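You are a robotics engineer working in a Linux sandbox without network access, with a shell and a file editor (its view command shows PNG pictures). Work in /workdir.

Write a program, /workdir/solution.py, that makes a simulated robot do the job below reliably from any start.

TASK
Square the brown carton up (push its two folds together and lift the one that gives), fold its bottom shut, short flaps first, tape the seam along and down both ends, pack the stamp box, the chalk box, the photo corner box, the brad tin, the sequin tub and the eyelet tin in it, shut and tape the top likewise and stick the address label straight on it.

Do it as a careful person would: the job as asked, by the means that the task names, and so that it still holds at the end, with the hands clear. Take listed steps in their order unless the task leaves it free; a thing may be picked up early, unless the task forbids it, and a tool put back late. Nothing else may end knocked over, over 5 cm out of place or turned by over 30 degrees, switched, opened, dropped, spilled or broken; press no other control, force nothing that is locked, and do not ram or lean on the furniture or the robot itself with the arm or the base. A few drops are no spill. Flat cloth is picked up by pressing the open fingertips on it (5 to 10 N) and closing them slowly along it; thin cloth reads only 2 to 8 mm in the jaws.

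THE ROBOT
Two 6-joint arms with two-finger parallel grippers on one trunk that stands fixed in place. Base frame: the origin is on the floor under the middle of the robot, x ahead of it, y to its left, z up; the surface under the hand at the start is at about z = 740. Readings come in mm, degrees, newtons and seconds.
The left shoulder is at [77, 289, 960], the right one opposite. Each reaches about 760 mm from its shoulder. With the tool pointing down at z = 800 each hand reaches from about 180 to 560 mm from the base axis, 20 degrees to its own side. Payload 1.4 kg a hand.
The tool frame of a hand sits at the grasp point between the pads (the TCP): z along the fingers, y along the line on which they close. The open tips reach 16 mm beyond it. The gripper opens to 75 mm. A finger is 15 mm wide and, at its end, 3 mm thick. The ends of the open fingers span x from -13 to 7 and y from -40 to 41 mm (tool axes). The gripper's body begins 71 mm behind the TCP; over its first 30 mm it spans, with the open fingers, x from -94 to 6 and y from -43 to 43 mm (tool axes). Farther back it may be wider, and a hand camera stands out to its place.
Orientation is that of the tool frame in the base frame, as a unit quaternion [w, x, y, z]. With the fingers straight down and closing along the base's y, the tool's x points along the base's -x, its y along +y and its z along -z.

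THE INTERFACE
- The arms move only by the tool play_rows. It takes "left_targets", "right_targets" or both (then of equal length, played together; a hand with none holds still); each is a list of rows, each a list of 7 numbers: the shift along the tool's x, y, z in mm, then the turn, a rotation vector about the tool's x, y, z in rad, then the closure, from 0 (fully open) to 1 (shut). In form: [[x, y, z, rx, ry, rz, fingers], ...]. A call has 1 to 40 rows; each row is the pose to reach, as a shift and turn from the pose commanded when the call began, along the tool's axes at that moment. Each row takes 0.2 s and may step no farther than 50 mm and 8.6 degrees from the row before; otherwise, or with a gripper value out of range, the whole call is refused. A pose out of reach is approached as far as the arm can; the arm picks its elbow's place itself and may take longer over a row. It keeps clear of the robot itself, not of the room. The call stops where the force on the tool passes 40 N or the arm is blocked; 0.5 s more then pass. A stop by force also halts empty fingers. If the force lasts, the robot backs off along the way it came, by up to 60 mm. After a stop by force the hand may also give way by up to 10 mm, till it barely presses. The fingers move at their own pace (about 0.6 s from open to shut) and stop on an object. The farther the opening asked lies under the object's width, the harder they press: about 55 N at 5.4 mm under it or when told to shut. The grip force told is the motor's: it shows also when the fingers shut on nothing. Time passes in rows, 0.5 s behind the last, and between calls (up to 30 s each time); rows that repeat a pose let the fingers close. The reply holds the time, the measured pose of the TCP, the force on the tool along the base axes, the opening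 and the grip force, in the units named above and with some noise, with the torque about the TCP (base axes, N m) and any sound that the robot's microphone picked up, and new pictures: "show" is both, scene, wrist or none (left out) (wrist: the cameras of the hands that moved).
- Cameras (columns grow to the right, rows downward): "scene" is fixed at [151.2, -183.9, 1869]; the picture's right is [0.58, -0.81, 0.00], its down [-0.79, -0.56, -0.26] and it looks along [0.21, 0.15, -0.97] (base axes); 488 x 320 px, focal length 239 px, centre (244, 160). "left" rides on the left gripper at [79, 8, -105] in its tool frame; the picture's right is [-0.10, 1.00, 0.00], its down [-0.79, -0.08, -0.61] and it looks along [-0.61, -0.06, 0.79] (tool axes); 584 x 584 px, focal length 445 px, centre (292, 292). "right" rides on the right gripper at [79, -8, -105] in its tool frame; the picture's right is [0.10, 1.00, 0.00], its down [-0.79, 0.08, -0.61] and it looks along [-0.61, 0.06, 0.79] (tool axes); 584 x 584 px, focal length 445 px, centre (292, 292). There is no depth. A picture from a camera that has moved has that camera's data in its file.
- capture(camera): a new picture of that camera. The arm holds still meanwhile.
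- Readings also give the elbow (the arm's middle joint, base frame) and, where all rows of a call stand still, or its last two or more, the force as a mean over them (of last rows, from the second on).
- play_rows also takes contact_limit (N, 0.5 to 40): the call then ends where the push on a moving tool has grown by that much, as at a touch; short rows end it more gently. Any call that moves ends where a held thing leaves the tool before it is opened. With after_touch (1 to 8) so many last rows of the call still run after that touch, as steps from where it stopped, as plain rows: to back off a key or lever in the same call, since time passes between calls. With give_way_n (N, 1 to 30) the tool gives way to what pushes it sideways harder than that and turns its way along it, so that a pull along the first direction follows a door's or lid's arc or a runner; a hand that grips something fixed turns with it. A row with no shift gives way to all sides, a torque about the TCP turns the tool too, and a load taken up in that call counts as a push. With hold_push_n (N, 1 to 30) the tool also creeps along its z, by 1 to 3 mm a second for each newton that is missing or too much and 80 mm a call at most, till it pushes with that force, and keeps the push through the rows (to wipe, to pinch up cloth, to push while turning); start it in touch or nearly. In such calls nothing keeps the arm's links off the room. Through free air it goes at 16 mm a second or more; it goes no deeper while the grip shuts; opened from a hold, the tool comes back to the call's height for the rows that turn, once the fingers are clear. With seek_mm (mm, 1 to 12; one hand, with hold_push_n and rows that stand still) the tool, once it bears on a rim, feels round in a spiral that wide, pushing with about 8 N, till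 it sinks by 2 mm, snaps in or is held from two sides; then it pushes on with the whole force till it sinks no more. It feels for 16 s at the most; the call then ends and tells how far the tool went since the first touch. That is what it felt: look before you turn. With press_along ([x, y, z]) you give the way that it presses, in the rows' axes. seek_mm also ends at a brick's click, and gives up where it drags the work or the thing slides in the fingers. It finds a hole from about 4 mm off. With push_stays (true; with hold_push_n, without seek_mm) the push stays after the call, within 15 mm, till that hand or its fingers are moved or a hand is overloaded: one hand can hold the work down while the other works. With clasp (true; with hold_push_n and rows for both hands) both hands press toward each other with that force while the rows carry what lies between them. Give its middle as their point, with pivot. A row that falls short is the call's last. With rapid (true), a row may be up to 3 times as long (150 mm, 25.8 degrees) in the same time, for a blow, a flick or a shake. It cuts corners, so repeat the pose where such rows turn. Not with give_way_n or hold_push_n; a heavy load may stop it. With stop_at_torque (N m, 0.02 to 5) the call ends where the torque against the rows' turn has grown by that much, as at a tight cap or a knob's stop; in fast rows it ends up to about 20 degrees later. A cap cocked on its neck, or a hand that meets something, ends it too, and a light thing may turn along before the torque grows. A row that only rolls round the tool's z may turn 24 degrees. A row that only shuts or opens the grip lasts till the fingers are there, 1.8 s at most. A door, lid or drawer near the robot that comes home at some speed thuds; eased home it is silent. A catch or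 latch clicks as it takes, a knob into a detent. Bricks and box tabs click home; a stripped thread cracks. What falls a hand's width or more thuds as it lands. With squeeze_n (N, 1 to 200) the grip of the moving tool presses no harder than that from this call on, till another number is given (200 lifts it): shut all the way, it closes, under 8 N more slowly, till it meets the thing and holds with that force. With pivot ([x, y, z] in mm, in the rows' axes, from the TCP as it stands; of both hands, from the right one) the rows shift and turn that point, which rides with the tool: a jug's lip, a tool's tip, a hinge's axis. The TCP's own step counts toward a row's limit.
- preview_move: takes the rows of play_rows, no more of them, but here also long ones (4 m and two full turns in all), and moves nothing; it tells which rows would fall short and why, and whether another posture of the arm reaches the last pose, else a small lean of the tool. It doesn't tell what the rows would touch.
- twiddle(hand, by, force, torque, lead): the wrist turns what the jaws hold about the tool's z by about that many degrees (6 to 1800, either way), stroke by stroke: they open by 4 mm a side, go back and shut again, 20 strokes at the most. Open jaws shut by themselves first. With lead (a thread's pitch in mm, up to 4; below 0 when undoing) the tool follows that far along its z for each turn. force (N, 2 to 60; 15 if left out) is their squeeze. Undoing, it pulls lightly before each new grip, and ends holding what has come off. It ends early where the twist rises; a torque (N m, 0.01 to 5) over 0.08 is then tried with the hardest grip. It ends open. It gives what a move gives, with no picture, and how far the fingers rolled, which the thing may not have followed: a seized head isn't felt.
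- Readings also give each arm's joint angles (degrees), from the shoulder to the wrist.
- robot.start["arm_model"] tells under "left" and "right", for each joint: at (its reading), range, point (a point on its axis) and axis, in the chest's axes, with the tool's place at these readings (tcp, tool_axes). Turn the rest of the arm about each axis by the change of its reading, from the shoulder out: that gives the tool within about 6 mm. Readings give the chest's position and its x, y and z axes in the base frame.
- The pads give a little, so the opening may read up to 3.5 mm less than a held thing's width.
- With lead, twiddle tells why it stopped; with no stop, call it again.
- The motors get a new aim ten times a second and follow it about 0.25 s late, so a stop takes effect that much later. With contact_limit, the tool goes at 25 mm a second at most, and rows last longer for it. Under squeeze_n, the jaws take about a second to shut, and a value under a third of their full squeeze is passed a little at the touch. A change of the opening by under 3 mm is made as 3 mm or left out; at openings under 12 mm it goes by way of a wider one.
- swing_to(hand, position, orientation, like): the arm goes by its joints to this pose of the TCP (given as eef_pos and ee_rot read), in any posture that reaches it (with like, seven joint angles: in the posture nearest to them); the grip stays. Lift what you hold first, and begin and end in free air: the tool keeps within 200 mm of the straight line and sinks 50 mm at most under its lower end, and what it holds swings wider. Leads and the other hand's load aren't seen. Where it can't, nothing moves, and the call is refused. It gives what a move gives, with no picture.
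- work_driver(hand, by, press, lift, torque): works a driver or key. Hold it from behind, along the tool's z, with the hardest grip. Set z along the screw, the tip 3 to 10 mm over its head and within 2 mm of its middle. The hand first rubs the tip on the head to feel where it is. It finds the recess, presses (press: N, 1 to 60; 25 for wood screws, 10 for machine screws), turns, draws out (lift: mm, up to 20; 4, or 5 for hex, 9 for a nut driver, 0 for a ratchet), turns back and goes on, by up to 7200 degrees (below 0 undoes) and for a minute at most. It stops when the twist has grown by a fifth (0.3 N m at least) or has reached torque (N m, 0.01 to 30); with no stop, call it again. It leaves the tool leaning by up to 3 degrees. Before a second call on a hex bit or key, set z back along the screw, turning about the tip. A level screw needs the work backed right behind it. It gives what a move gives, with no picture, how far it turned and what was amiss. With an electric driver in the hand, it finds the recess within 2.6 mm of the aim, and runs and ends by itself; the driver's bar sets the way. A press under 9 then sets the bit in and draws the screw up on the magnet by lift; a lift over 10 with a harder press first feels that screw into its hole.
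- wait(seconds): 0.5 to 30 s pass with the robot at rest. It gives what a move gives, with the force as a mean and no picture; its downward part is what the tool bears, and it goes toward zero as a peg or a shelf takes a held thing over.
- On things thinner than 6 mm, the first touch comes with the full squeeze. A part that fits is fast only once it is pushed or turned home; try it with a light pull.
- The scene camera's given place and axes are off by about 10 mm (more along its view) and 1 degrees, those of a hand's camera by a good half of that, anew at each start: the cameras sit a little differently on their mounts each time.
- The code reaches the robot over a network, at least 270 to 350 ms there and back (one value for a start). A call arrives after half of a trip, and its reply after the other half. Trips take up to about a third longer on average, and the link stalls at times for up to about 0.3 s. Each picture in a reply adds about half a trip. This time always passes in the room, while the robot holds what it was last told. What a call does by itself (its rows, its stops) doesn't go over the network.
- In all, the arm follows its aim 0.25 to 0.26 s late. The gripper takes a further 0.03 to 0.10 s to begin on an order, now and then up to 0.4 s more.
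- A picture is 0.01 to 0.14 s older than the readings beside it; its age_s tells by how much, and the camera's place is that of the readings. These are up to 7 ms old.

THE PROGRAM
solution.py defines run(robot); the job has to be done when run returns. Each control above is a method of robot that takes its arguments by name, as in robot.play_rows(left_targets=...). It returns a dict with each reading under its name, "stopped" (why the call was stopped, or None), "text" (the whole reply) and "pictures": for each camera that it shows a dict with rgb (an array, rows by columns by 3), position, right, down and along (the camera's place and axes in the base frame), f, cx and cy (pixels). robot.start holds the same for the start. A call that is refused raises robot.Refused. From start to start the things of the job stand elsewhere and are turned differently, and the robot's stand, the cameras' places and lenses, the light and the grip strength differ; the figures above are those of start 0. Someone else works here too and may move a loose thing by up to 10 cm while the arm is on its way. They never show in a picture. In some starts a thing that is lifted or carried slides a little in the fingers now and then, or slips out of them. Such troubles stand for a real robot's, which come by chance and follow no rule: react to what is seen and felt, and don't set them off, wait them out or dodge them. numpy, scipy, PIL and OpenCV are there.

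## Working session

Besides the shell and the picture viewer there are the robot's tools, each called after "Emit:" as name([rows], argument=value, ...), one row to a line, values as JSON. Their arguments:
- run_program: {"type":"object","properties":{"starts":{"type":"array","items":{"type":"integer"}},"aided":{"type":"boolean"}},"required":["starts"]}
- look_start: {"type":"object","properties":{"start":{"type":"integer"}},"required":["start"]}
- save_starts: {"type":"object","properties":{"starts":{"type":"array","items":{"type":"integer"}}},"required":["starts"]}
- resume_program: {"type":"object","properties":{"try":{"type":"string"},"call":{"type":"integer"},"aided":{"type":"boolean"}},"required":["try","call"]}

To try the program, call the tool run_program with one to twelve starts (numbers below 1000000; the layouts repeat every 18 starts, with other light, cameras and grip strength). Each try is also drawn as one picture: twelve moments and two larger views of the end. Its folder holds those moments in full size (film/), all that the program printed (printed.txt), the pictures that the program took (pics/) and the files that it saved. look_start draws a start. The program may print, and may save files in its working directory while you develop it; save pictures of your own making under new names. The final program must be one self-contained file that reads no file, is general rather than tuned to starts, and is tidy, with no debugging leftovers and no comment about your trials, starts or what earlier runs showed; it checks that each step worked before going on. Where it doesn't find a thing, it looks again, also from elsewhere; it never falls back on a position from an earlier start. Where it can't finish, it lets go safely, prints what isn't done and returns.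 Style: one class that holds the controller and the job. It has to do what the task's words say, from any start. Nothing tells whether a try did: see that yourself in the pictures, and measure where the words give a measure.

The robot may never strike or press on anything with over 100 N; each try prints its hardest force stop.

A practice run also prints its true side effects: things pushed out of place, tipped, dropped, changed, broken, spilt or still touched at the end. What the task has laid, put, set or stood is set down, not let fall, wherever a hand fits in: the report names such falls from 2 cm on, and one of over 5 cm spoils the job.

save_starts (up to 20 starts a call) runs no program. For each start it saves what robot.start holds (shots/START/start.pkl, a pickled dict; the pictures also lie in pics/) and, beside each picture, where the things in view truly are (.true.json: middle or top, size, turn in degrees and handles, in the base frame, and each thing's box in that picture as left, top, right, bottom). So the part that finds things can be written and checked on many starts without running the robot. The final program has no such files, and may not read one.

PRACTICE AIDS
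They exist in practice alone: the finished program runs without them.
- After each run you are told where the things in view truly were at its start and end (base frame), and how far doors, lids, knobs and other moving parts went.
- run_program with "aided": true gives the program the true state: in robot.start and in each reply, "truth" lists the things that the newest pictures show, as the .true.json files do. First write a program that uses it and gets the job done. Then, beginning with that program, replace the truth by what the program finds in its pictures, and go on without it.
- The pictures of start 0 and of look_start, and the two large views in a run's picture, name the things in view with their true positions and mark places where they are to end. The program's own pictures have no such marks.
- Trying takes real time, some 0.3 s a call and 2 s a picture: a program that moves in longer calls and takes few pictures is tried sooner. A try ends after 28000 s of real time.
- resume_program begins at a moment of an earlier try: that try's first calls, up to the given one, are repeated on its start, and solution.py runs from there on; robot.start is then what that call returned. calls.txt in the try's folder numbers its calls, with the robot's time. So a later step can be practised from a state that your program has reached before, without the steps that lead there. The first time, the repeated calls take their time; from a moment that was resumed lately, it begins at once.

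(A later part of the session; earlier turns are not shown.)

View /workdir/v/a.png

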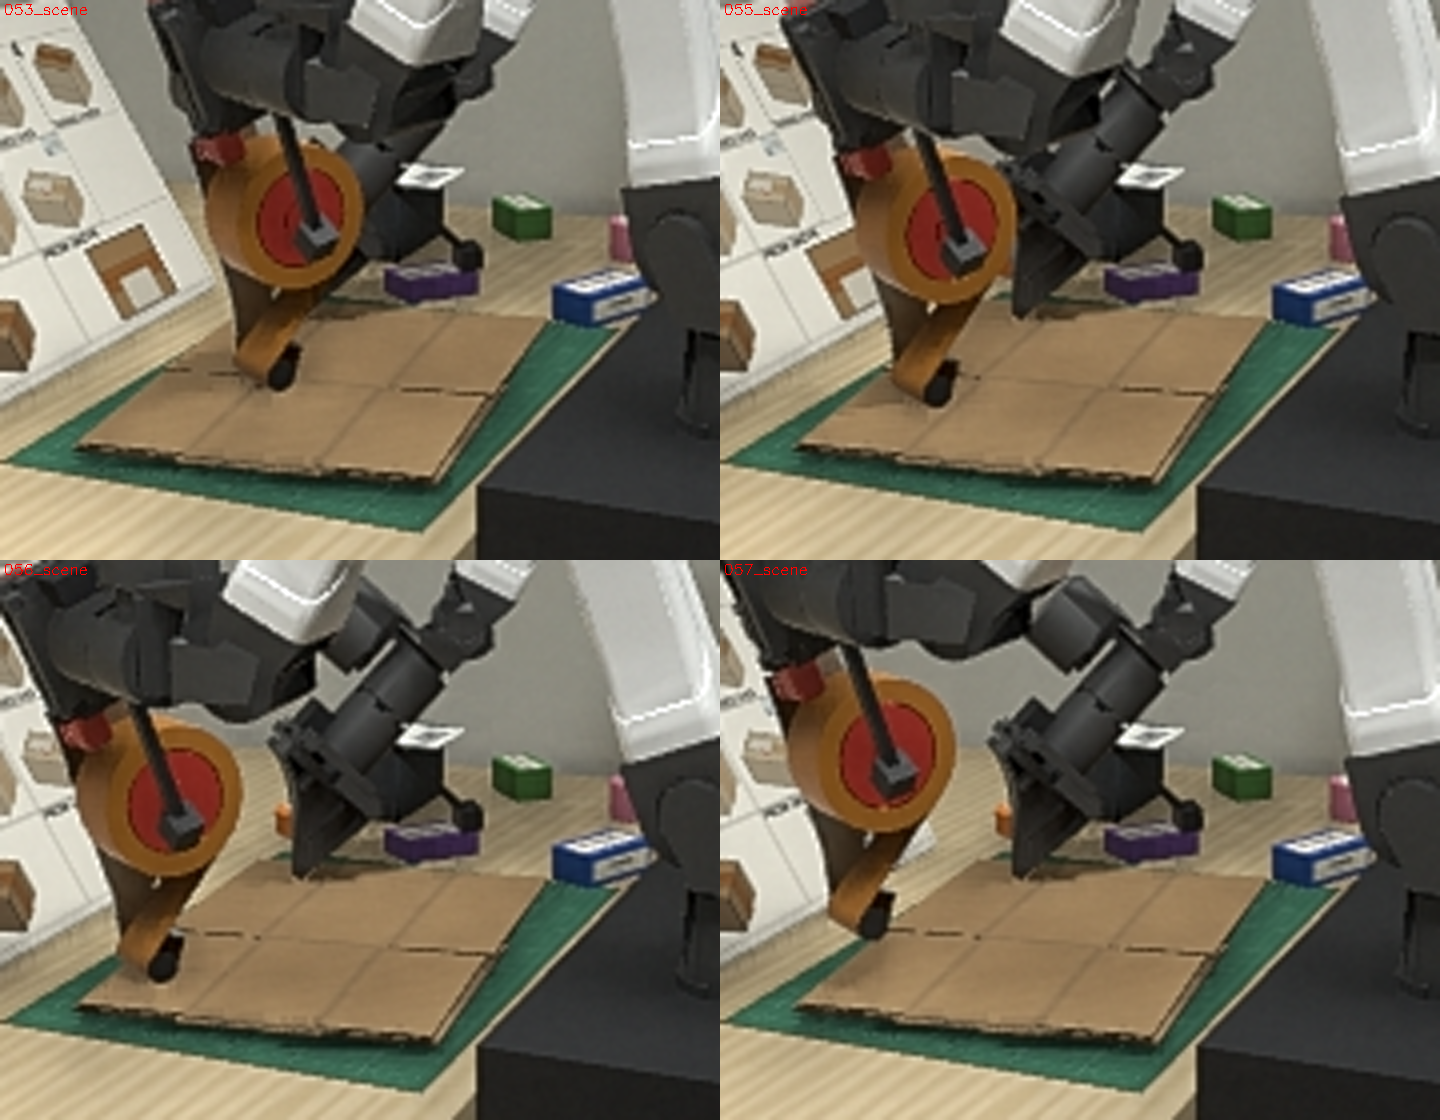

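```bash
cd /workdir/dev; ls; cat p0_head.py p0b_space.py p1_motion.py
```

```text
allT.pkl
an1.py
an2.py
an3.py
an4.py
an5.py
an6.py
an7.py
ba1.py
ba10.pkl
ba2.py
ba28.pkl
ba3.py
ba46.pkl
bot0.py
devlog.py
e1.py
e10.py
e11.py
e12.py
e13.py
e14.py
e15.py
e16.py
e17.py
e18.py
e19.py
e2.py
e20.py
e21.py
e3.py
e4.py
e5.py
e6.py
e7.py
e8.py
e9.py
k1.py
k2.py
k3.py
k4.py
kin.py
lib0.py
mk.sh
ov.py
p0_head.py
p0b_space.py
p1_motion.py
rect.py
tile.py
true10.pkl
true28.pkl
true46.pkl
x0.py
"""Erects, packs, tapes and labels a carton with two soft arms."""
from collections import namedtuple

import cv2
import numpy as np
from scipy import ndimage
from scipy.optimize import least_squares
from scipy.spatial.distance import cdist
from scipy.spatial.transform import Rotation

HANDS = ("left", "right")
X, Y, Z = np.eye(3)
TABLE = 740.0


def unit(v):
    v = np.asarray(v, float)
    return v / np.linalg.norm(v)


def turn(axis, degrees):
    return Rotation.from_rotvec(unit(axis) * np.radians(degrees)).as_matrix()


def rotvec(R):
    return Rotation.from_matrix(R).as_rotvec()


def angle_between(Ra, Rb):
    return np.degrees(np.linalg.norm(rotvec(Ra @ Rb.T)))


def frame(z, x=None, y=None):
    """Axes with the given z and an x or y as near as can be to the one given."""
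    z = unit(z)
    if x is not None:
        x = unit(np.asarray(x, float) - z * np.dot(x, z))
        return np.column_stack([x, np.cross(z, x), z])
    y = unit(np.asarray(y, float) - z * np.dot(y, z))
    return np.column_stack([np.cross(y, z), y, z])


def down(yaw=0.0, tilt=0.0, side=0.0):
    """Fingers down, then swung left by side, forward by tilt and turned by yaw."""
    return turn(Z, yaw) @ turn(-Y, tilt) @ turn(X, side) @ np.diag([-1.0, 1.0, -1.0])


def wrap(degrees, period=360.0):
    return (degrees + period / 2) % period - period / 2


# The arm: base yaw, three pitch joints, wrist yaw and roll (mm, rad).
BASE = {"left": np.array([60.0, 300.0, 960.0]), "right": np.array([60.0, -300.0, 960.0])}
SHOULDER_OUT, UPPER_ARM, FOREARM, WRIST_LINK = 20.0, 264.0, np.array([245.0, 60.0]), 74.0
TCP_FROM_WRIST = np.array([44.0, 0.0, 166.3])
JOINT_RANGE = np.radians([[-148, 148], [-88, 118], [-88, 85], [-88, 88], [-88, 88], [-118, 118]])
TOOL_AT_ZERO = np.array([[0.0, 0.0, 1.0], [0.0, 1.0, 0.0], [-1.0, 0.0, 0.0]])


def spin(axis, rad):
    c, s = np.cos(rad), np.sin(rad)
    i, j = (axis + 1) % 3, (axis + 2) % 3
    R = np.eye(3)
    R[i, i] = R[j, j] = c
    R[j, i], R[i, j] = s, -s
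    return R


def forward(hand, q):
    """TCP position, tool axes, and each joint's point and axis."""
    R1 = spin(2, q[0])
    R2 = R1 @ spin(1, q[1])
    R3 = R2 @ spin(1, q[2])
    R4 = R3 @ spin(1, q[3])
    R5 = R4 @ spin(2, q[4])
    R = R5 @ spin(0, q[5]) @ TOOL_AT_ZERO
    shoulder = BASE[hand] + R1[:, 0] * SHOULDER_OUT
    elbow = shoulder + R2[:, 2] * UPPER_ARM
    bend = elbow + R3[:, 0] * FOREARM[0] + R3[:, 2] * FOREARM[1]
    wrist = bend + R4[:, 0] * WRIST_LINK
    points = np.array([BASE[hand], shoulder, elbow, bend, wrist, wrist])
    axes = np.array([Z, R1[:, 1], R1[:, 1], R1[:, 1], R4[:, 2], R5[:, 0]])
    return wrist + R @ TCP_FROM_WRIST, R, points, axes


def jacobian(hand, q):
    p, _, points, axes = forward(hand, q)
    return np.vstack([np.cross(axes, p - points).T, axes.T])


def inverse(hand, p, R):
    """Joint angles for a pose, and the room to the nearest limit in degrees (below 0: out of reach)."""
    w = np.asarray(p, float) - R @ TCP_FROM_WRIST - BASE[hand]
    heading = np.arctan2(w[1], w[0])
    local = spin(2, -heading) @ R @ TOOL_AT_ZERO.T
    yaw = np.arcsin(np.clip(local[1, 0], -1, 1))
    pitch = np.arctan2(-local[2, 0], local[0, 0])
    if pitch < -np.pi / 2:
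        pitch += 2 * np.pi
    roll = np.arctan2(-local[1, 2], local[1, 1])
    out = np.hypot(w[0], w[1]) - SHOULDER_OUT - WRIST_LINK * np.cos(pitch)
    up = w[2] + WRIST_LINK * np.sin(pitch)
    fore, span = np.linalg.norm(FOREARM), np.hypot(out, up)
    cosine = (span ** 2 - UPPER_ARM ** 2 - fore ** 2) / (2 * UPPER_ARM * fore)
    bend = np.arccos(np.clip(cosine, -1, 1))
    shoulder = np.arctan2(out, up) - np.arctan2(fore * np.sin(bend), UPPER_ARM + fore * np.cos(bend))
    elbow = bend - np.arctan2(*FOREARM)
    q = np.array([heading, shoulder, elbow, pitch - shoulder - elbow, yaw, roll])
    room = np.degrees(min((q - JOINT_RANGE[:, 0]).min(), (JOINT_RANGE[:, 1] - q).min()))
    return q, min(room, (UPPER_ARM + fore - 4 - span) / 2)



# A solid that the arms keep clear of: its middle, its axes and half of its size along them.
Block = namedtuple("Block", "centre axes half")
ROBOT_BLOCKS = [Block(np.array([0.0, 0, 860]), np.eye(3), np.array([155.0, 420, 32])),
                Block(np.array([0.0, 0, 1300]), np.eye(3), np.array([45.0, 45, 500]))]


def hand_balls(grip):
    """The gripper as balls (x, y, z, radius) in the tool frame."""
    gap, body = 37.5 * (1 - grip), 27 + 22 * (1 - grip)
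    balls = [(x, side * (gap + out), z, r) for side in (-1, 1) for x, out, z, r in
             [(-1, 1, 10, 6), (-6, 2, -3, 10), (-5, 4, -22, 10), (-27, 4, -24, 11),
              (-7, 8, -42, 13), (-32, 8, -42, 13), (-56, 9, -49, 13)]]
    balls += [(x, y, -72, 18) for x in (-10, -45, -80) for y in (-body, -body / 3, body / 3, body)]
    balls += [(-44, 0, z, 31) for z in (-105, -135, -166)] + [(x, 0, -121, 9) for x in (5, 25, 45, 65)]
    return np.array(balls + [(86, 8, -118, 15), (86, -8, -118, 15)], float)


def arm_balls(hand, q, tool_balls):
    """Balls in the base frame that stand for an arm and what its tool carries."""
    p, R, points, axes = forward(hand, q)
    _, shoulder, elbow, bend, wrist, _ = points
    knee = elbow + FOREARM[1] * spin(2, q[0]) @ spin(1, q[1] + q[2])[:, 2]
    centres = [wrist + 35 * axes[4], wrist + 70 * axes[4], (wrist + bend) / 2]
    centres += [knee + part * (bend - knee) for part in np.linspace(0, 1, 7)]
    centres += [shoulder + part * (elbow - shoulder) for part in (0.4, 0.6, 0.8, 1.0)]
    return np.vstack([np.c_[p + tool_balls[:, :3] @ R.T, tool_balls[:, 3]], np.c_[centres, np.full(14, 35.0)]])


def gap_to_blocks(balls, blocks):
    """The least distance between the balls and the blocks; below 0 where they overlap."""
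    least = np.inf
    for block in blocks:
        out = np.abs((balls[:, :3] - block.centre) @ block.axes) - block.half
        distance = np.linalg.norm(np.maximum(out, 0), axis=1) + np.minimum(out.max(axis=1), 0)
        least = min(least, (distance - balls[:, 3]).min())
    return least


def gap_between(a, b):
    return (cdist(a[:, :3], b[:, :3]) - a[:, 3:] - b[:, 3]).min()


def find_way(start, goal, gap, random, margin=22.0):
    """Joint angles that lead from start to goal with room to spare, by two trees that grow together."""
    reach = np.array([450.0, 450, 350, 250, 200, 110])
    ends = [(q, gap(q) - 2) for q in (start, goal)]

    def span(a, b):
        return np.linalg.norm((a - b) * reach, axis=-1)

    def advance(a, b):
        """The farthest free place on the straight way from a to b."""
        count = int(span(a, b) / 14) + 1
        for i in range(1, count + 1):
            q = a + (b - a) * i / count
            if gap(q) < min([margin] + [room + 0.2 * span(q, end) for end, room in ends]):
                return a + (b - a) * (i - 1) / count
        return b

    if advance(start, goal) is goal:
        return [start, goal]
    trees = [[[start]], [[goal]]]
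    for attempt in range(1500):
        spread = random.uniform(0.05, 0.7)
        target = start + (goal - start) * random.choice([0, random.random(), 1]) + random.normal(0, spread, 6)
        target = np.clip(target, JOINT_RANGE[:, 0] + 0.08, JOINT_RANGE[:, 1] - 0.08)
        target[2] = max(target[2], -1.0)
        branches = []
        for tree in trees[::1 if attempt % 2 else -1]:
            branch = tree[np.argmin(span(np.array([b[-1] for b in tree]), target))]
            wanted, target = target, advance(branch[-1], target)
            branches.append(branch + [target])
            if span(branch[-1], target) > 1:
                tree.append(branches[-1])
        if target is wanted:
            first, second = branches[::1 if attempt % 2 else -1]
            way = first + second[-2::-1]
            for _ in range(60):
                i = random.integers(len(way) - 2)
                k = random.integers(i + 1, len(way) - 1)
                a, b = (way[n] + random.random() * (way[n + 1] - way[n]) for n in (i, k))
                if advance(a, b) is b:
                    way = way[:i + 1] + [a, b] + way[k + 1:]
            short = [start]
            while len(way) > 1:
                way = way[next((k for k in range(len(way) - 1, 1, -1) if advance(way[0], way[k]) is way[k]), 1):]
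                short.append(way[0])
            return short
    return None

# A joint comes to rest this far behind its command, and yields to a load like a spring (N mm per rad).
FRICTION_LAG = np.radians([0.35, 1.35, 1.1, 1.05, 1.0, 0.9])
BACKLASH = np.radians([0.15, 0.08, 0.03, 0.1, 0.15, 0.1])
STIFFNESS = np.array([80.0, 80.0, 80.0, 10.0, 10.0, 10.0]) * 1000
FINGERTIP = np.array([0.0, 0.0, 16.0])
NO_PUSH = np.zeros(3)

# What a hand is told: the TCP's place and axes, the closure, and the force that it is to exert.
Aim = namedtuple("Aim", "p R grip push", defaults=(None,) * 4)


class Trouble(Exception):
    """A step of the job has failed."""


class Job:
    """The controller of both arms and the steps of the job."""

    def __init__(self, robot):
        self.robot = robot
        self.reading = dict(robot.start)
        self.offset = {h: np.zeros(6) for h in HANDS}
        self.lag = {h: np.zeros(6) for h in HANDS}
        self.load = {h: (0.0, np.zeros(3)) for h in HANDS}
        self.contact = {h: FINGERTIP for h in HANDS}
        self.aim = {h: Aim(grip=0.0, push=NO_PUSH) for h in HANDS}
        self.carried = {h: np.zeros((0, 4)) for h in HANDS}
        self.blocks = {"table": Block(np.array([500.0, 0, TABLE - 100]), np.eye(3), np.array([900.0, 1500, 100]))}
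        self.random = np.random.default_rng(0)
        self.command = {}
        for hand in HANDS:
            self.resync(hand)

    # ---------------------------------------------------------------- readings

    def joints(self, hand):
        w, x, y, z = self.reading[hand + "_ee_rot"]
        q = inverse(hand, self.reading[hand + "_eef_pos"], Rotation.from_quat([x, y, z, w]).as_matrix())[0]
        told = np.array(self.reading[hand + "_joint angles"])[[0, 1, 3, 4, 5, 6]] - [0, 0, 90, 0, 90, 0]
        told = np.radians(told * ([-1, 1, 1, 1, 1, -1] if hand == "left" else [1, 1, 1, 1, -1, 1]))
        return q if np.abs(q - told).max() < 0.004 else told

    def slack(self, hand):
        return -BACKLASH * self.lag[hand] / (FRICTION_LAG + BACKLASH)

    def pose(self, hand):
        """Where the tool truly is, as far as the calibration tells."""
        return forward(hand, self.joints(hand) + self.offset[hand] + self.slack(hand))[:2]

    def force(self, hand):
        return np.array(self.reading.get(hand + "_mean force", self.reading[hand + "_wrist_force"]))

    def width(self, hand):
        return self.reading[hand + "_width"]

    def note(self, reply):
        self.reading = {k: v for k, v in self.reading.items() if "mean force" not in k}
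        self.reading.update(reply)
        return reply

    # ------------------------------------------------------------------ motion

    def deflection(self, hand, q, push):
        """How far the joints yield to the held load and to a push at the contact point."""
        p, R, points, axes = forward(hand, q)
        weight, centre = self.load[hand]
        moment = np.cross(p + R @ centre - points, weight * Z) + np.cross(p + R @ self.contact[hand] - points, push)
        return np.sum(moment * axes, axis=1) / STIFFNESS

    def resync(self, hand):
        """Takes the place where the hand has come to rest as its aim, so that the next move starts from there."""
        p, R = self.pose(hand)
        q = inverse(hand, p, R)[0]
        self.aim[hand] = self.aim[hand]._replace(p=p, R=R)
        self.command[hand] = q - self.offset[hand] + self.lag[hand] + self.deflection(hand, q, self.aim[hand].push)

    def play(self, paths, **options):
        """Plays aims, one a row, leading each joint by its friction and its load. True if it ran through."""
        limit = FRICTION_LAG + BACKLASH
        rows = {}
        for hand, path in paths.items():
            lag, before = self.lag[hand], inverse(hand, *self.aim[hand][:2])[0]
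            rows[hand] = [(self.command[hand], lag, self.aim[hand])]
            for aim in path:
                q, room = inverse(hand, aim.p, aim.R)
                if room < -1 or gap_to_blocks(arm_balls(hand, q, hand_balls(aim.grip)), ROBOT_BLOCKS) < 2:
                    raise Trouble(f"the {hand} hand cannot reach {np.round(aim.p)}")
                lag = np.clip(lag + 3 * (q - before), -limit, limit)
                command = q - self.offset[hand] + lag + self.deflection(hand, q, aim.push)
                rows[hand].append((np.clip(command, JOINT_RANGE[:, 0] + 0.01, JOINT_RANGE[:, 1] - 0.01), lag, aim))
                before = q
        rows = self.split_long_rows(rows)
        show = options.pop("show", None)
        count = len(next(iter(rows.values())))
        for first in range(1, count, 40):
            call = dict(options, show=show) if show and first + 40 >= count else dict(options)
            for hand in rows:
                p0, R0 = forward(hand, self.command[hand])[:2]
                call[hand + "_targets"] = []
                for command, _, aim in rows[hand][first:first + 40]:
                    p, R = forward(hand, command)[:2]
                    call[hand + "_targets"].append(np.r_[R0.T @ (p - p0), rotvec(R0.T @ R), aim.grip].tolist())
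            reply = self.note(self.robot.play_rows(**call))
            stopped = reply["stopped"] or "out of reach" in reply["text"]
            for hand in rows:
                played = rows[hand][first - 1:first + 40]
                self.command[hand], self.lag[hand], self.aim[hand] = played[-1]
                if stopped:
                    self.recover_command(hand, played)
            if stopped:
                if "now the measured one" in reply["text"]:
                    for hand in HANDS:
                        self.adopt(hand, self.joints(hand))
                return False
        return True

    def recover_command(self, hand, played):
        """After a stop the command lies on the rows' line, as far along as the tool got."""
        here = forward(hand, self.joints(hand))[:2]
        best = np.inf
        for a, b in zip(played, played[1:]):
            for part in np.linspace(0, 1, 25):
                command = a[0] + part * (b[0] - a[0])
                p, R = forward(hand, command)[:2]
                miss = np.hypot(np.linalg.norm(p - here[0]), angle_between(R, here[1]))
                if miss < best:
                    best, found, self.aim[hand] = miss, command, b[2]
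        self.adopt(hand, found)

    def adopt(self, hand, command):
        self.command[hand] = command
        self.aim[hand] = Aim(*self.pose(hand), self.aim[hand].grip, NO_PUSH)
        lag = command - inverse(hand, *self.aim[hand][:2])[0] + self.offset[hand]
        self.lag[hand] = np.clip(lag, -FRICTION_LAG, FRICTION_LAG)

    @staticmethod
    def split_long_rows(rows):
        split = {hand: [own[0]] for hand, own in rows.items()}
        for i in range(1, len(next(iter(rows.values())))):
            parts = 1
            for hand, own in rows.items():
                (pa, Ra), (pb, Rb) = forward(hand, own[i - 1][0])[:2], forward(hand, own[i][0])[:2]
                parts = max(parts, int(max(np.linalg.norm(pb - pa) / 47, angle_between(Ra, Rb) / 8.1)) + 1)
            for hand, own in rows.items():
                for k in range(1, parts + 1):
                    split[hand].append((own[i - 1][0] + (own[i][0] - own[i - 1][0]) * k / parts, *own[i][1:]))
        return split

    def move(self, speed=150.0, rest=1, arcs=False, **options):
        """Moves through waypoints (the fields of Aim; None keeps a value), given per hand and played together.

        The way between two waypoints is straight, or with arcs straight in the joints' angles.
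        """
        ways = {hand: options.pop(hand) for hand in HANDS if hand in options}
        now = {hand: self.aim[hand] for hand in ways}
        paths = {hand: [] for hand in ways}
        for i in range(max(len(way) for way in ways.values())):
            goal, steps = {}, 1
            for hand, way in ways.items():
                point = Aim(*way[min(i, len(way) - 1)])
                a = now[hand]
                b = goal[hand] = Aim(*(old if new is None else new for old, new in zip(a, point)))
                length = max(np.linalg.norm(b.p - a.p), 5 * angle_between(b.R, a.R) * min(1.0, speed / 100))
                steps = max(steps, int(np.ceil(max(length / (0.2 * speed), np.linalg.norm(b.push - a.push) / 3))))
            for hand in ways:
                a, b = now[hand], goal[hand]
                qa, qb, twist = inverse(hand, a.p, a.R)[0], inverse(hand, b.p, b.R)[0], rotvec(b.R @ a.R.T)
                for part in np.arange(1, steps + 1) / steps:
                    if arcs and part < 1:
                        pose = forward(hand, qa + part * (qb - qa))[:2]
                    else:
                        pose = a.p + part * (b.p - a.p), Rotation.from_rotvec(part * twist).as_matrix() @ a.R
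                    paths[hand].append(Aim(*pose, b.grip, a.push + part * (b.push - a.push)))
            now = goal
        return self.play({hand: path + path[-1:] * rest for hand, path in paths.items()}, **options)

    def go(self, hand, p=None, R=None, grip=None, push=None, **options):
        return self.move(**{hand: [Aim(p, R, grip, push)]}, **options)

    # -------------------------------------------------------------- free space

    def gauge(self, hand, grip=None, ignore=()):
        """A function of a hand's joint angles that tells how clear it is of all things and of the other arm."""
        other = HANDS[hand == "left"]
        theirs = arm_balls(other, inverse(other, *self.aim[other][:2])[0],
                           np.vstack([hand_balls(self.aim[other].grip), self.carried[other]]))
        own = np.vstack([hand_balls(self.aim[hand].grip if grip is None else grip), self.carried[hand]])
        blocks = [block for name, block in self.blocks.items() if name not in ignore] + ROBOT_BLOCKS

        def gap(q):
            balls = arm_balls(hand, q, own)
            return min(gap_to_blocks(balls, blocks), gap_between(balls, theirs))
        return gap

    def clearance(self, hand, p, R, grip=None, ignore=()):
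        """The room around a pose in mm; below 0 where it touches something or is out of reach."""
        q, room = inverse(hand, p, R)
        return min(self.gauge(hand, grip, ignore)(q), 4 * room)

    def travel(self, hand, p, R, grip=None, speed=200.0, **options):
        """Takes a hand through free air to a pose, round whatever is in the way."""
        grip = self.aim[hand].grip if grip is None else grip
        start, (goal, room) = inverse(hand, *self.aim[hand][:2])[0], inverse(hand, p, R)
        if room < 0:
            raise Trouble(f"the {hand} hand cannot reach {np.round(p)}")
        way = find_way(start, goal, self.gauge(hand, min(grip, self.aim[hand].grip)), self.random)
        if way is None:
            raise Trouble(f"the {hand} hand finds no way to {np.round(p)}")
        aims = [Aim(*forward(hand, q)[:2], grip, NO_PUSH) for q in way[1:]]
        return self.move(**{hand: aims}, speed=speed, arcs=True, **options)
```

```bash
cd /workdir/dev; cat devlog.py x0.py mk.sh; cat e20.py
```

```text
import pickle, time, traceback
np.set_printoptions(precision=1,suppress=True,linewidth=170)
A=lambda *a:np.array(a,float)
class Logged:
    "dev only: records calls"
    def __init__(s,robot):
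        s.r=robot;s.start=robot.start;s.Refused=robot.Refused;s.log=[('start',{},robot.start)];s.n=0;s.states={}
    def __getattr__(s,name):
        f=getattr(s.r,name)
        def call(**kw):
            s.snap()
            r=f(**kw);s.n+=1;s.log.append((name,kw,r))
            ex=[l for l in r['text'].split('\n') if not (l.startswith('stops so far') or l.startswith(('time','left_','right_','chest','left joints','right joints','pictures')))]
            if ex and name!='capture':print('  TEXT',s.n,' | '.join(ex)[:200])
            return r
        return call
    def snap(s):
        d={k:v for k,v in s.j.__dict__.items() if k not in('robot','reading','extra')}
        d['aim']={h:tuple(a) for h,a in d['aim'].items()};d['blocks']={h:tuple(a) for h,a in d['blocks'].items()}
        s.states[s.key()]=pickle.dumps(d)
    def key(s):
        r=s.j.reading;return (round(r['time'],1),)+tuple(np.round(r['left_eef_pos']))+tuple(np.round(r['right_eef_pos']))
    def save(s,extra=None):
        s.snap();pickle.dump(s.states,open('states.pkl','wb'))
        pickle.dump(dict(log=s.log,extra=extra),open('log.pkl','wb'))
def truth(j): return {t['name'].replace('brown carton ','').replace('brown ',''):t for t in j.reading.get('truth',[])}
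def say(j,tag='',hands=HANDS,tr=True):
    o=f"[{j.robot.n} {tag}] t={j.reading['time']:.0f}"
    for h in hands:
        p,R=j.pose(h);cp,cR=j.aim[h][:2]
        o+=f" | {h[0]} p{p.round()} e{p-cp} er{angle_between(R,cR):.1f} F{j.force(h).round()} w{j.width(h):.0f}"
    T=truth(j)
    if tr and T:
        ab=lambda n:''.join(w[0] for w in n.replace('bottom','B').replace('top','T').replace('wall','W').replace(' flap','').split())
        o+='\n      '+' '.join(f"{ab(n)}:{t['now']:.0f}" for n,t in sorted(T.items()) if 'now' in t)
        if 'carton' in T:t=T['carton'];o+=f" carton{t['centre']} y{t['yaw']} t{t['tilt']}"
    print(o)
def run(robot):
    robot=Logged(robot);j=Job(robot)
    robot.j=j;j.resumed=False
    if robot.start['time']>0:
        import glob
        k=np.array(robot.key());best=(9,None)
        for f in sorted(glob.glob('/workdir/runs/*/states.pkl'))[::-1]:
            for kk,v in pickle.load(open(f,'rb')).items():
                d=np.abs(np.array(kk)-k).max()
                if d<best[0]:best=(d,v,f)
            if best[0]<0.3:break
        if best[1] is None:print('NO STATE')
        else:
            j.__dict__.update(pickle.loads(best[1]));j.aim={h:Aim(*a) for h,a in j.aim.items()};j.blocks={h:Block(*a) for h,a in j.blocks.items()};print('state',best[0],best[2]);j.resumed=True
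    try: experiment(j)
    except Exception: print('\n'.join(l for l in traceback.format_exc().split('\n') if not l.startswith('    '))[-600:])
    robot.save(getattr(j,'extra',None))
def cal10(j):
    j.offset={'left':np.radians([0.4,0.66,-0.85,0.89,-0.43,-0.42]),'right':np.radians([0.47,-0.54,1.,-0.93,-1.44,1.53])}
    for h in HANDS:j.resync(h)
def walls(j):
    T=truth(j);o=[]
    for n in('left wall','right wall','back wall'):
        if n in T:o.append(f"{n[0]}{T[n]['now']} z{T[n]['centre'][2]}")
    return ' '.join(o)
def tip(p,R): return p-R@FINGERTIP
def TH(j):
    T=truth(j)
    return [T[n]['now'] for n in('left wall','right wall') if n in T][0] if 'back wall' not in T else 180-T['back wall']['now']
def boxpose(j):
    "centre and u axis from truth"
    T=truth(j);c=T['carton'];f=A(*c['centre'])
    if 'back wall' in T:
        b=A(*T['back wall']['centre']);ctr=(f+b)/2
    elif 'left wall' in T and 'right wall' in T:ctr=(A(*T['left wall']['centre'])+A(*T['right wall']['centre']))/2
    else:ctr=None
    return ctr,c['yaw'],c['tilt']
def clasp_axes(hand,phi,gam=25):
    s=1 if hand=='left' else -1
    z=A(np.sin(np.radians(gam)),-s*np.cos(np.radians(gam)),0)
    return turn(Y,phi)@frame(z,y=s*Z)
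def cone(s,gam,phi): return turn(Y,phi-90)@turn(X,-s*(90-gam))@down()
def flip(j,c0,yaw0,c1,yaw1,size0,size1,off,sense=1,F=7,half=116):
    "size = (half extent along x, half height) before; off = contact offset (x,z)"
    phi0=26 if sense>0 else 108
    def aims(a,c,yaw,out,F):
        Rz=turn(Z,yaw);o={}
        for h,s in(('left',1),('right',-1)):
            R=Rz@cone(s,54,phi0+sense*a*82/90)
            p=c+Rz@(turn(Y,sense*a)@A(off[0],0,off[1])+A(0,s*(half+out),0))
            o[h]=(tip(p,R),R,1,-s*F*Rz[:,1])
        return o
    def way(*L,**k):j.move(**{h:[a[h] for a in L] for h in HANDS},**k)
    for h in HANDS:j.contact[h]=FINGERTIP
    j.blocks['box']=Block(c0,turn(Z,yaw0),A(size1,114,size0))
    for h,a in aims(0,c0,yaw0,25,0).items():j.travel(h,*a[:3])
    way(aims(0,c0,yaw0,6,0),speed=100)
    way(aims(0,c0,yaw0,-1,F),speed=40,show='scene');say(j,'clasped')
    L=[]
    for a in(0,15,30,45,60,75,90):
        r=np.radians(a);c=c0+(c1-c0)*a/90;c[2]=741+size0*np.cos(r)+size1*np.sin(r)+(25 if a<80 else 12)
        L.append(aims(a,c,yaw0+(yaw1-yaw0)*a/90,-1,F))
    way(*L[:4],speed=100,show='scene');say(j,'half');way(*L[4:],speed=100,show='scene');say(j,'turned')
    way(aims(90,c1+6*Z,yaw1,-1,F),speed=40,show='scene');say(j,'down')
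    way(aims(90,c1+6*Z,yaw1,0,F/3),aims(90,c1+6*Z,yaw1,6,0),speed=20)
    way(aims(90,c1+5*Z,yaw1,20,0),speed=100,show='scene');say(j,'free')
    j.blocks['box']=Block(c1,turn(Z,yaw1),A(size0,114,size1))
def world10(j):
    j.blocks['feeder']=Block(A(571,-358,777),np.eye(3),A(85,62,40))
    j.blocks['items']=Block(A(450,-330,760),np.eye(3),A(200,150,20))
    j.blocks['gun']=Block(A(350,545,770),np.eye(3),A(65,155,30))
    j.blocks['tin']=Block(A(592,478,755),np.eye(3),A(25,25,15))
    j.blocks['leaflet']=Block(A(730,120,850),turn(Y,25),A(40,160,140))
def lean(side,tilt=0): return turn(X,side)@down(0,tilt)
def short_aims(c,yaw,al,rho=58,off=0,lam=None):
    "c: centre of the rim at the short flaps' hinges"
    Rz=turn(Z,yaw);o={};a=np.radians(al)
    for h,s in(('left',1),('right',-1)):
        l=np.radians(np.interp(al,[0,90,150],[50,35,22]) if lam is None else lam)
        R=Rz@frame(A(0.1,-s*np.sin(l),-np.cos(l)),x=s*Y)
        p=c+Rz@(A(0,s*110,0)+rho*A(0,-s*np.sin(a),np.cos(a))+(7+off)*A(0,s*np.cos(a),np.sin(a)))
        o[h]=(tip(p,R),R,1,NO_PUSH)
    return o
def way(j,*L,**k):return j.move(**{h:[a[h] for a in L] for h in HANDS},**k)
def flaps(j,end='bottom'):
    T=truth(j);return {n[0]:T[f'{n} {end} flap']['now'] for n in('left','right','front','back') if f'{n} {end} flap' in T}
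def long_aims(c,yaw,al,rho=60,off=0,far='right',lam=45,dy=8,F=0):
    "c: centre of the rim at the long flaps' hinges"
    Rz=turn(Z,yaw);o={};a=np.radians(al);l=np.radians(lam)
    for h,s in(('left',1),('right',-1)):
        k=1 if h==far else -1
        R=Rz@frame(A(0.1 if k>0 else 0.35,-s*np.sin(l),-np.cos(l)),x=s*Y)
        p=c+Rz@(A(k*80,s*dy,0)+rho*A(-k*np.sin(a),0,np.cos(a))+(8+off)*A(k*np.cos(a),0,np.sin(a)))
        o[h]=(tip(p,R),R,1,-F*Z)
    return o
def park(j):
    R=down(0)
    j.go('left',A(345,305,850),R,0.2,arcs=True)
    j.go('left',A(345,305,762),speed=80);j.go('left',grip=1,rest=4)
    j.load['left']=(4.5,A(-100,15,-5))
    j.move(left=[(A(345,305,790),),(A(330,450,790),down(90))],speed=120)
    j.load['left']=(0,A(-100,15,-5))
    j.go('left',A(330,450,762),speed=60,rest=1);j.go('left',grip=0.1,rest=3);j.go('left',A(330,450,860))
ROLLER=A(235,-32.5,0)
def gun_axes(beta,psi):
    s=turn(Z,beta)@X;c,sn=np.cos(np.radians(psi)),np.sin(np.radians(psi))
    gx=c*s+sn*Z;gy=sn*s-c*Z
    return np.column_stack([gx,gy,np.cross(gx,gy)])
def gun_aim(j,roller,beta,psi,push=NO_PUSH):
    Rg=gun_axes(beta,psi);gp,gR=j.grasp
    return (roller+Rg@(gp-ROLLER),Rg@gR,1,push)
def roller_at(j,hand='left'):
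    p,R=j.pose(hand);gp,gR=j.grasp
    return p+R@gR.T@(ROLLER-gp)
GUN_BALLS=np.array([(x,0,0,20) for x in(-45,-15,15,45)]+[(130+30*np.cos(a),25.5+30*np.sin(a),z,27) for a in np.arange(8)*np.pi/4 for z in(-8,8)]+[(x,y,z,r) for x,y,r in((235,-32.5,14),(222,-15,11),(205,-12,18)) for z in(-17,0,17)],float)
def take_gun(j,h,yaw,hand='left'):
    Rg=turn(Z,yaw);gp=A(25,0,-9);R=Rg@down(180);p=h+Rg@gp
    j.travel(hand,p+70*Z,R,0.25);j.go(hand,p,speed=80);j.go(hand,grip=1,rest=5)
    p,R=j.pose(hand);gp=Rg.T@(p-h);gp[1]=0;gR=down(180);j.grasp=(gp,gR)
    j.load[hand]=(4.5,gR.T@(A(90,12,0)-gp));j.contact[hand]=gR.T@(ROLLER-gp)
    j.blocks.pop('gun',None)
    j.go(hand,j.aim[hand].p+70*Z,speed=100)
    j.carried[hand]=np.c_[(GUN_BALLS[:,:3]-gp)@gR,GUN_BALLS[:,3]]
def look_pose(hand,target,dist,az,el):
    a=turn(Z,az)@A(np.cos(np.radians(el)),0,-np.sin(np.radians(el)))
    R=down(az,90-el-37.6+10);return target-dist*a-R@A(79,0,-105),R
def gsay(j,tag):
    g=truth(j).get('red tape gun');a=j.aim['left'];gp,gR=j.grasp
    r=roller_at(j);print(f"[{j.robot.n} {tag}] roller{r.round()} e{r-(a.p+a.R@gR.T@(ROLLER-gp))} F{j.force('left').round()} w{j.width('left'):.0f}",(g['centre'],g['yaw'],g['tilt'],g['foot_top_z']) if g else '',[ (t['name'],t['centre']) for t in j.reading.get('truth',[]) if 'tape' in t['name'] and 'gun' not in t['name']])
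def hold(j,s):
    while s>0:j.note(j.robot.wait(seconds=min(30,s)));s-=30
def swivel(j,c0,b0,c1,b1,phi=33,F=7,half=115,height=132):
    def aims(c,b,out,F):
        Rz=turn(Z,b-90);o={}
        for h,s in(('left',1),('right',-1)):
            R=Rz@cone(s,54,phi if s>0 else 70);o[h]=(tip(c+Rz@A(0,s*(half+out),0),R),R,1,-s*F*Rz[:,1])
        return o
    for h in HANDS:j.contact[h]=FINGERTIP
    for h,a in aims(c0,b0,25,0).items():j.travel(h,*a[:3])
    way(j,aims(c0,b0,6,0),speed=100);way(j,aims(c0,b0,-1,F),speed=40)
    way(j,*[aims(c0+(c1-c0)*t+14*Z,b0+(b1-b0)*t,-1,F) for t in np.linspace(0,1,7)],speed=80,show='scene');say(j,'swivelled')
    way(j,aims(c1+4*Z,b1,-1,F),speed=40)
    way(j,aims(c1+4*Z,b1,0,F/3),aims(c1+4*Z,b1,6,0),speed=20)
    way(j,aims(c1+4*Z,b1,22,0),speed=100,show='scene');say(j,'free')
    j.blocks['box']=Block(A(c1[0],c1[1],741+height),turn(Z,b1),A(114,86,height))
def long_aims(c,b,al,rho=60,off=0,F=0,tilt=25,dn=0):
    "c: centre of the rim at the long flaps' hinges"
    Rz=turn(Z,b);o={};a=np.radians(al)
    for h,s in(('left',1),('right',-1)):
        R=down(b,tilt if s>0 else 40,-s*np.interp(al,[0,90],[40,30]))
        p=c+Rz@(A(0,s*82,0)+rho*A(0,-s*np.sin(a),np.cos(a))+(4+off)*A(0,s*np.cos(a),np.sin(a)))
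        o[h]=(tip(p,R),R,1,F*Rz@A(0,-s*np.cos(a),-np.sin(a))-dn*Z)
    return o
def boxat(j):
    T=truth(j);t=T['carton'];f=A(*t['centre']);y=t['yaw']
    return f+82*turn(Z,y+90)@X,y+180
#!/bin/bash
cd /workdir/dev; cat p0_head.py p0b_space.py p1_motion.py devlog.py "$@" > /workdir/solution.py; python3 -m py_compile /workdir/solution.py
def experiment(j):
    c,b=A(415,-1,926),35;s=turn(Z,b)@X;n=turn(Z,b)@Y
    def G(ds,dz,psi,Fs=0,Fz=0):return gun_aim(j,c+ds*s+dz*Z,b,psi,Fs*s+Fz*Z)
    def rep(tag):
        T=truth(j);a=j.aim['left'];gp,gR=j.grasp;r=roller_at(j);e=r-(a.p+a.R@gR.T@(ROLLER-gp));F=j.force('left')
        print(f"[{j.robot.n} {tag}] s{(r-c)@s:.0f} n{(r-c)@n:.0f} z{r[2]-c[2]:.0f} e {e@s:.0f} {e[2]:.0f} F {F@s:.0f} {F[2]:.0f} RFz {j.force('right')[2]:.0f}",flaps(j),(T['carton']['centre'],T['carton']['yaw'],T['carton']['tilt']) if 'carton' in T else '',[k for k in T if 'tape' in k and 'gun' not in k])
    j.move(**{h:[(j.aim[h].p+k*30*n+70*Z,)] for h,k in(('left',1),('right',-1))},speed=100)
    j.blocks['box']=Block(A(415,-1,858),turn(Z,b),A(114,86,117))
    j.blocks['gun']=Block(A(313,552,770),np.eye(3),A(65,155,30))
    j.travel('right',A(400,-220,1000),down(60,50),0)
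    take_gun(j,A(332,459,769),91)
    j.travel('left',*G(-165,-60,-86)[:3],speed=150)
    R=down(b+40,54);H=lambda dz,F:(tip(c+78*s+dz*Z,R),R,0,-F*Z)
    j.travel('right',*H(70,0)[:3])
    j.move(right=[H(40,2),H(20,7),H(4,12),H(4,16)],speed=60,rest=2,show='both');rep('holder')
    j.move(left=[G(-130,-60,-86),G(-126,-60,-86,5)],speed=30,rest=3,show='scene');rep('wall')
    j.move(left=[G(-126,-35,-86,5)],speed=30,rest=2,show='scene');rep('up')
    j.move(left=[G(-126,-6,-86,4)],speed=30,rest=2,show='scene');rep('up')
    j.move(left=[G(-122,6,-88,3,-2),G(-110,12,-90,1,-4),G(-90,12,-95,0,-6)],speed=30,rest=2,show='scene');rep('top')
    j.move(left=[G(-60,12,-100,0,-8)],speed=30,rest=2,show='scene');rep('top')
    j.move(right=[H(4,8),H(10,0),H(40,0)],speed=60,rest=2,show='both');rep('holder off')
```

```bash
cd /workdir; cat dev/e21.py; ls runs/051_start10 runs/051_start10/pics; cat runs/051_start10/printed.txt | tail -30; cat start0/pics/000_scene.json; ls start0/pics; ls v
```

```text
def experiment(j):
    cal10(j);world10(j);park(j)
    j.blocks['gun']=Block(A(313,552,770),np.eye(3),A(65,155,30))
    R=down(40,45);H=lambda dz,F:(tip(A(520,-70,753+dz),R),R,1,-F*Z)
    j.travel('right',*H(40,0)[:3]);j.move(right=[H(0,0)],speed=60)
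    def err():
        return round(np.linalg.norm(forward('right',j.command['right'])[0]-j.reading['right_eef_pos']))
    for F in(6,10,13,16,19,22):
        ok=j.move(right=[H(0,F)],rest=3);print('steps',F,ok,err(),j.force('right'))
        if not ok:break
    j.move(right=[H(0,0)]);j.move(right=[H(20,0)]);j.move(right=[H(0,0)],speed=60)
    for F,rest in((16,0),(16,1),(16,3),(12,3)):
        ok=j.move(right=[H(0,F)],rest=rest);print('once',F,rest,ok,err(),j.force('right'))
        j.move(right=[H(0,0)]);j.move(right=[H(20,0)]);j.move(right=[H(0,0)],speed=60)
    j.move(right=[H(0,9)])
    take_gun(j,A(332,459,769),91)
    b=60;s=turn(Z,b)@X;p0=A(470,90,765)
    j.travel('left',*gun_aim(j,p0+40*Z,b,-110)[:3],speed=150)
    j.move(left=[gun_aim(j,p0+5*Z,b,-110)],speed=40,rest=2,show='scene');gsay(j,'near')
    j.move(left=[gun_aim(j,p0,b,-110,-7*Z)],speed=40,rest=2,show='scene');gsay(j,'press')
    for d in(30,60,110):
        j.move(left=[gun_aim(j,p0+d*s,b,-110,-7*Z)],speed=40,rest=2,show='scene');gsay(j,str(d))
    j.move(left=[gun_aim(j,p0+110*s+40*Z,b,-110)],speed=40,rest=2,show='both');gsay(j,'lift');say(j)
runs/051_start10:
calls.txt
film
film.png
log.pkl
pics
printed.txt
solution.py
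states.pkl

runs/051_start10/pics:
000_left.json
000_left.png
000_right.json
000_right.png
000_scene.json
000_scene.png
052_scene.json
052_scene.png
053_scene.json
053_scene.png
054_scene.json
054_scene.png
055_scene.json
055_scene.png
056_scene.json
056_scene.png
057_left.json
057_left.png
057_scene.json
057_scene.png
steps 6 True 65 [-1.3  0.3 11.4]
steps 10 True 95 [-2.3 -0.1 15.2]
steps 13 True 117 [-0.4  0.4 16.9]
  TEXT 13 stopped in row 4 (right hand): the arm was blocked (hand on something outside); the commanded pose is now the measured one
steps 16 False 0 [-2.5  0.1 20.5]
  TEXT 17 stopped in row 6 (right hand): the arm was blocked (hand on something outside); the commanded pose is now the measured one
once 16 0 False 0 [-1.  -2.2  3.9]
once 16 1 True 136 [-4.  -1.5 22.6]
once 16 3 True 136 [-3.  -1.  22.3]
once 12 3 True 108 [-4.9 -2.3 20.2]
[39 near] roller[472.  87. 774.] e[ 2.  -3.2  4.2] F[ 0. -1.  2.] w22 ([465.0, 86.0, 919.0], -122.0, 90, [753.0, 1084.0]) []
[40 press] roller[472.  85. 772.] e[ 2.3 -4.6  6.5] F[-0.  0.  9.] w22 ([465.0, 86.0, 919.0], -119.0, 91, [753.0, 1085.0]) []
[41 30] roller[487. 108. 771.] e[ 1.8 -8.3  6.3] F[-7. -1.  5.] w22 ([481.0, 110.0, 919.0], -119.0, 91, [753.0, 1085.0]) []
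[42 60] roller[501. 134. 771.] e[ 0.5 -7.5  5.9] F[-8. -1.  6.] w22 ([495.0, 137.0, 918.0], -120.0, 91, [752.0, 1084.0]) []
[43 110] roller[523. 176. 770.] e[-2.1 -9.2  5.1] F[-8. -2.  6.] w22 ([519.0, 177.0, 918.0], -121.0, 90, [752.0, 1084.0]) []
[44 lift] roller[526. 182. 807.] e[ 1.1 -3.1  1.8] F[ -1.  -1. -10.] w22 ([520.0, 182.0, 952.0], -121.0, 90, [786.0, 1118.0]) []
[44 ] t=101 | l p[ 555.  213. 1016.] e[-0.6 -2.1  1.9] er0.8 F[ -1.  -1. -10.] w22 | r p[508. -79. 764.] e[-3.2 -2.1 -0.6] er0.3 F[-3. -1. 17.] w0
      bB:0 bT:0 bW:178 fT:0 lT:0 lW:2 carton[420.0, 117.0, 747.0] y-83.0 t2
{"position": [151.2, -183.9, 1869.0], "right": [0.5794, -0.815, 0.0], "down": [-0.7871, -0.5596, -0.2594], "along": [0.2114, 0.1503, -0.9658], "f": 238.9, "cx": 244.0, "cy": 160.0, "age_s": 0.078}000_left.json
000_left.png
000_right.json
000_right.png
000_scene.json
000_scene.png
a.png
scenes0.png
scenes1.png
```

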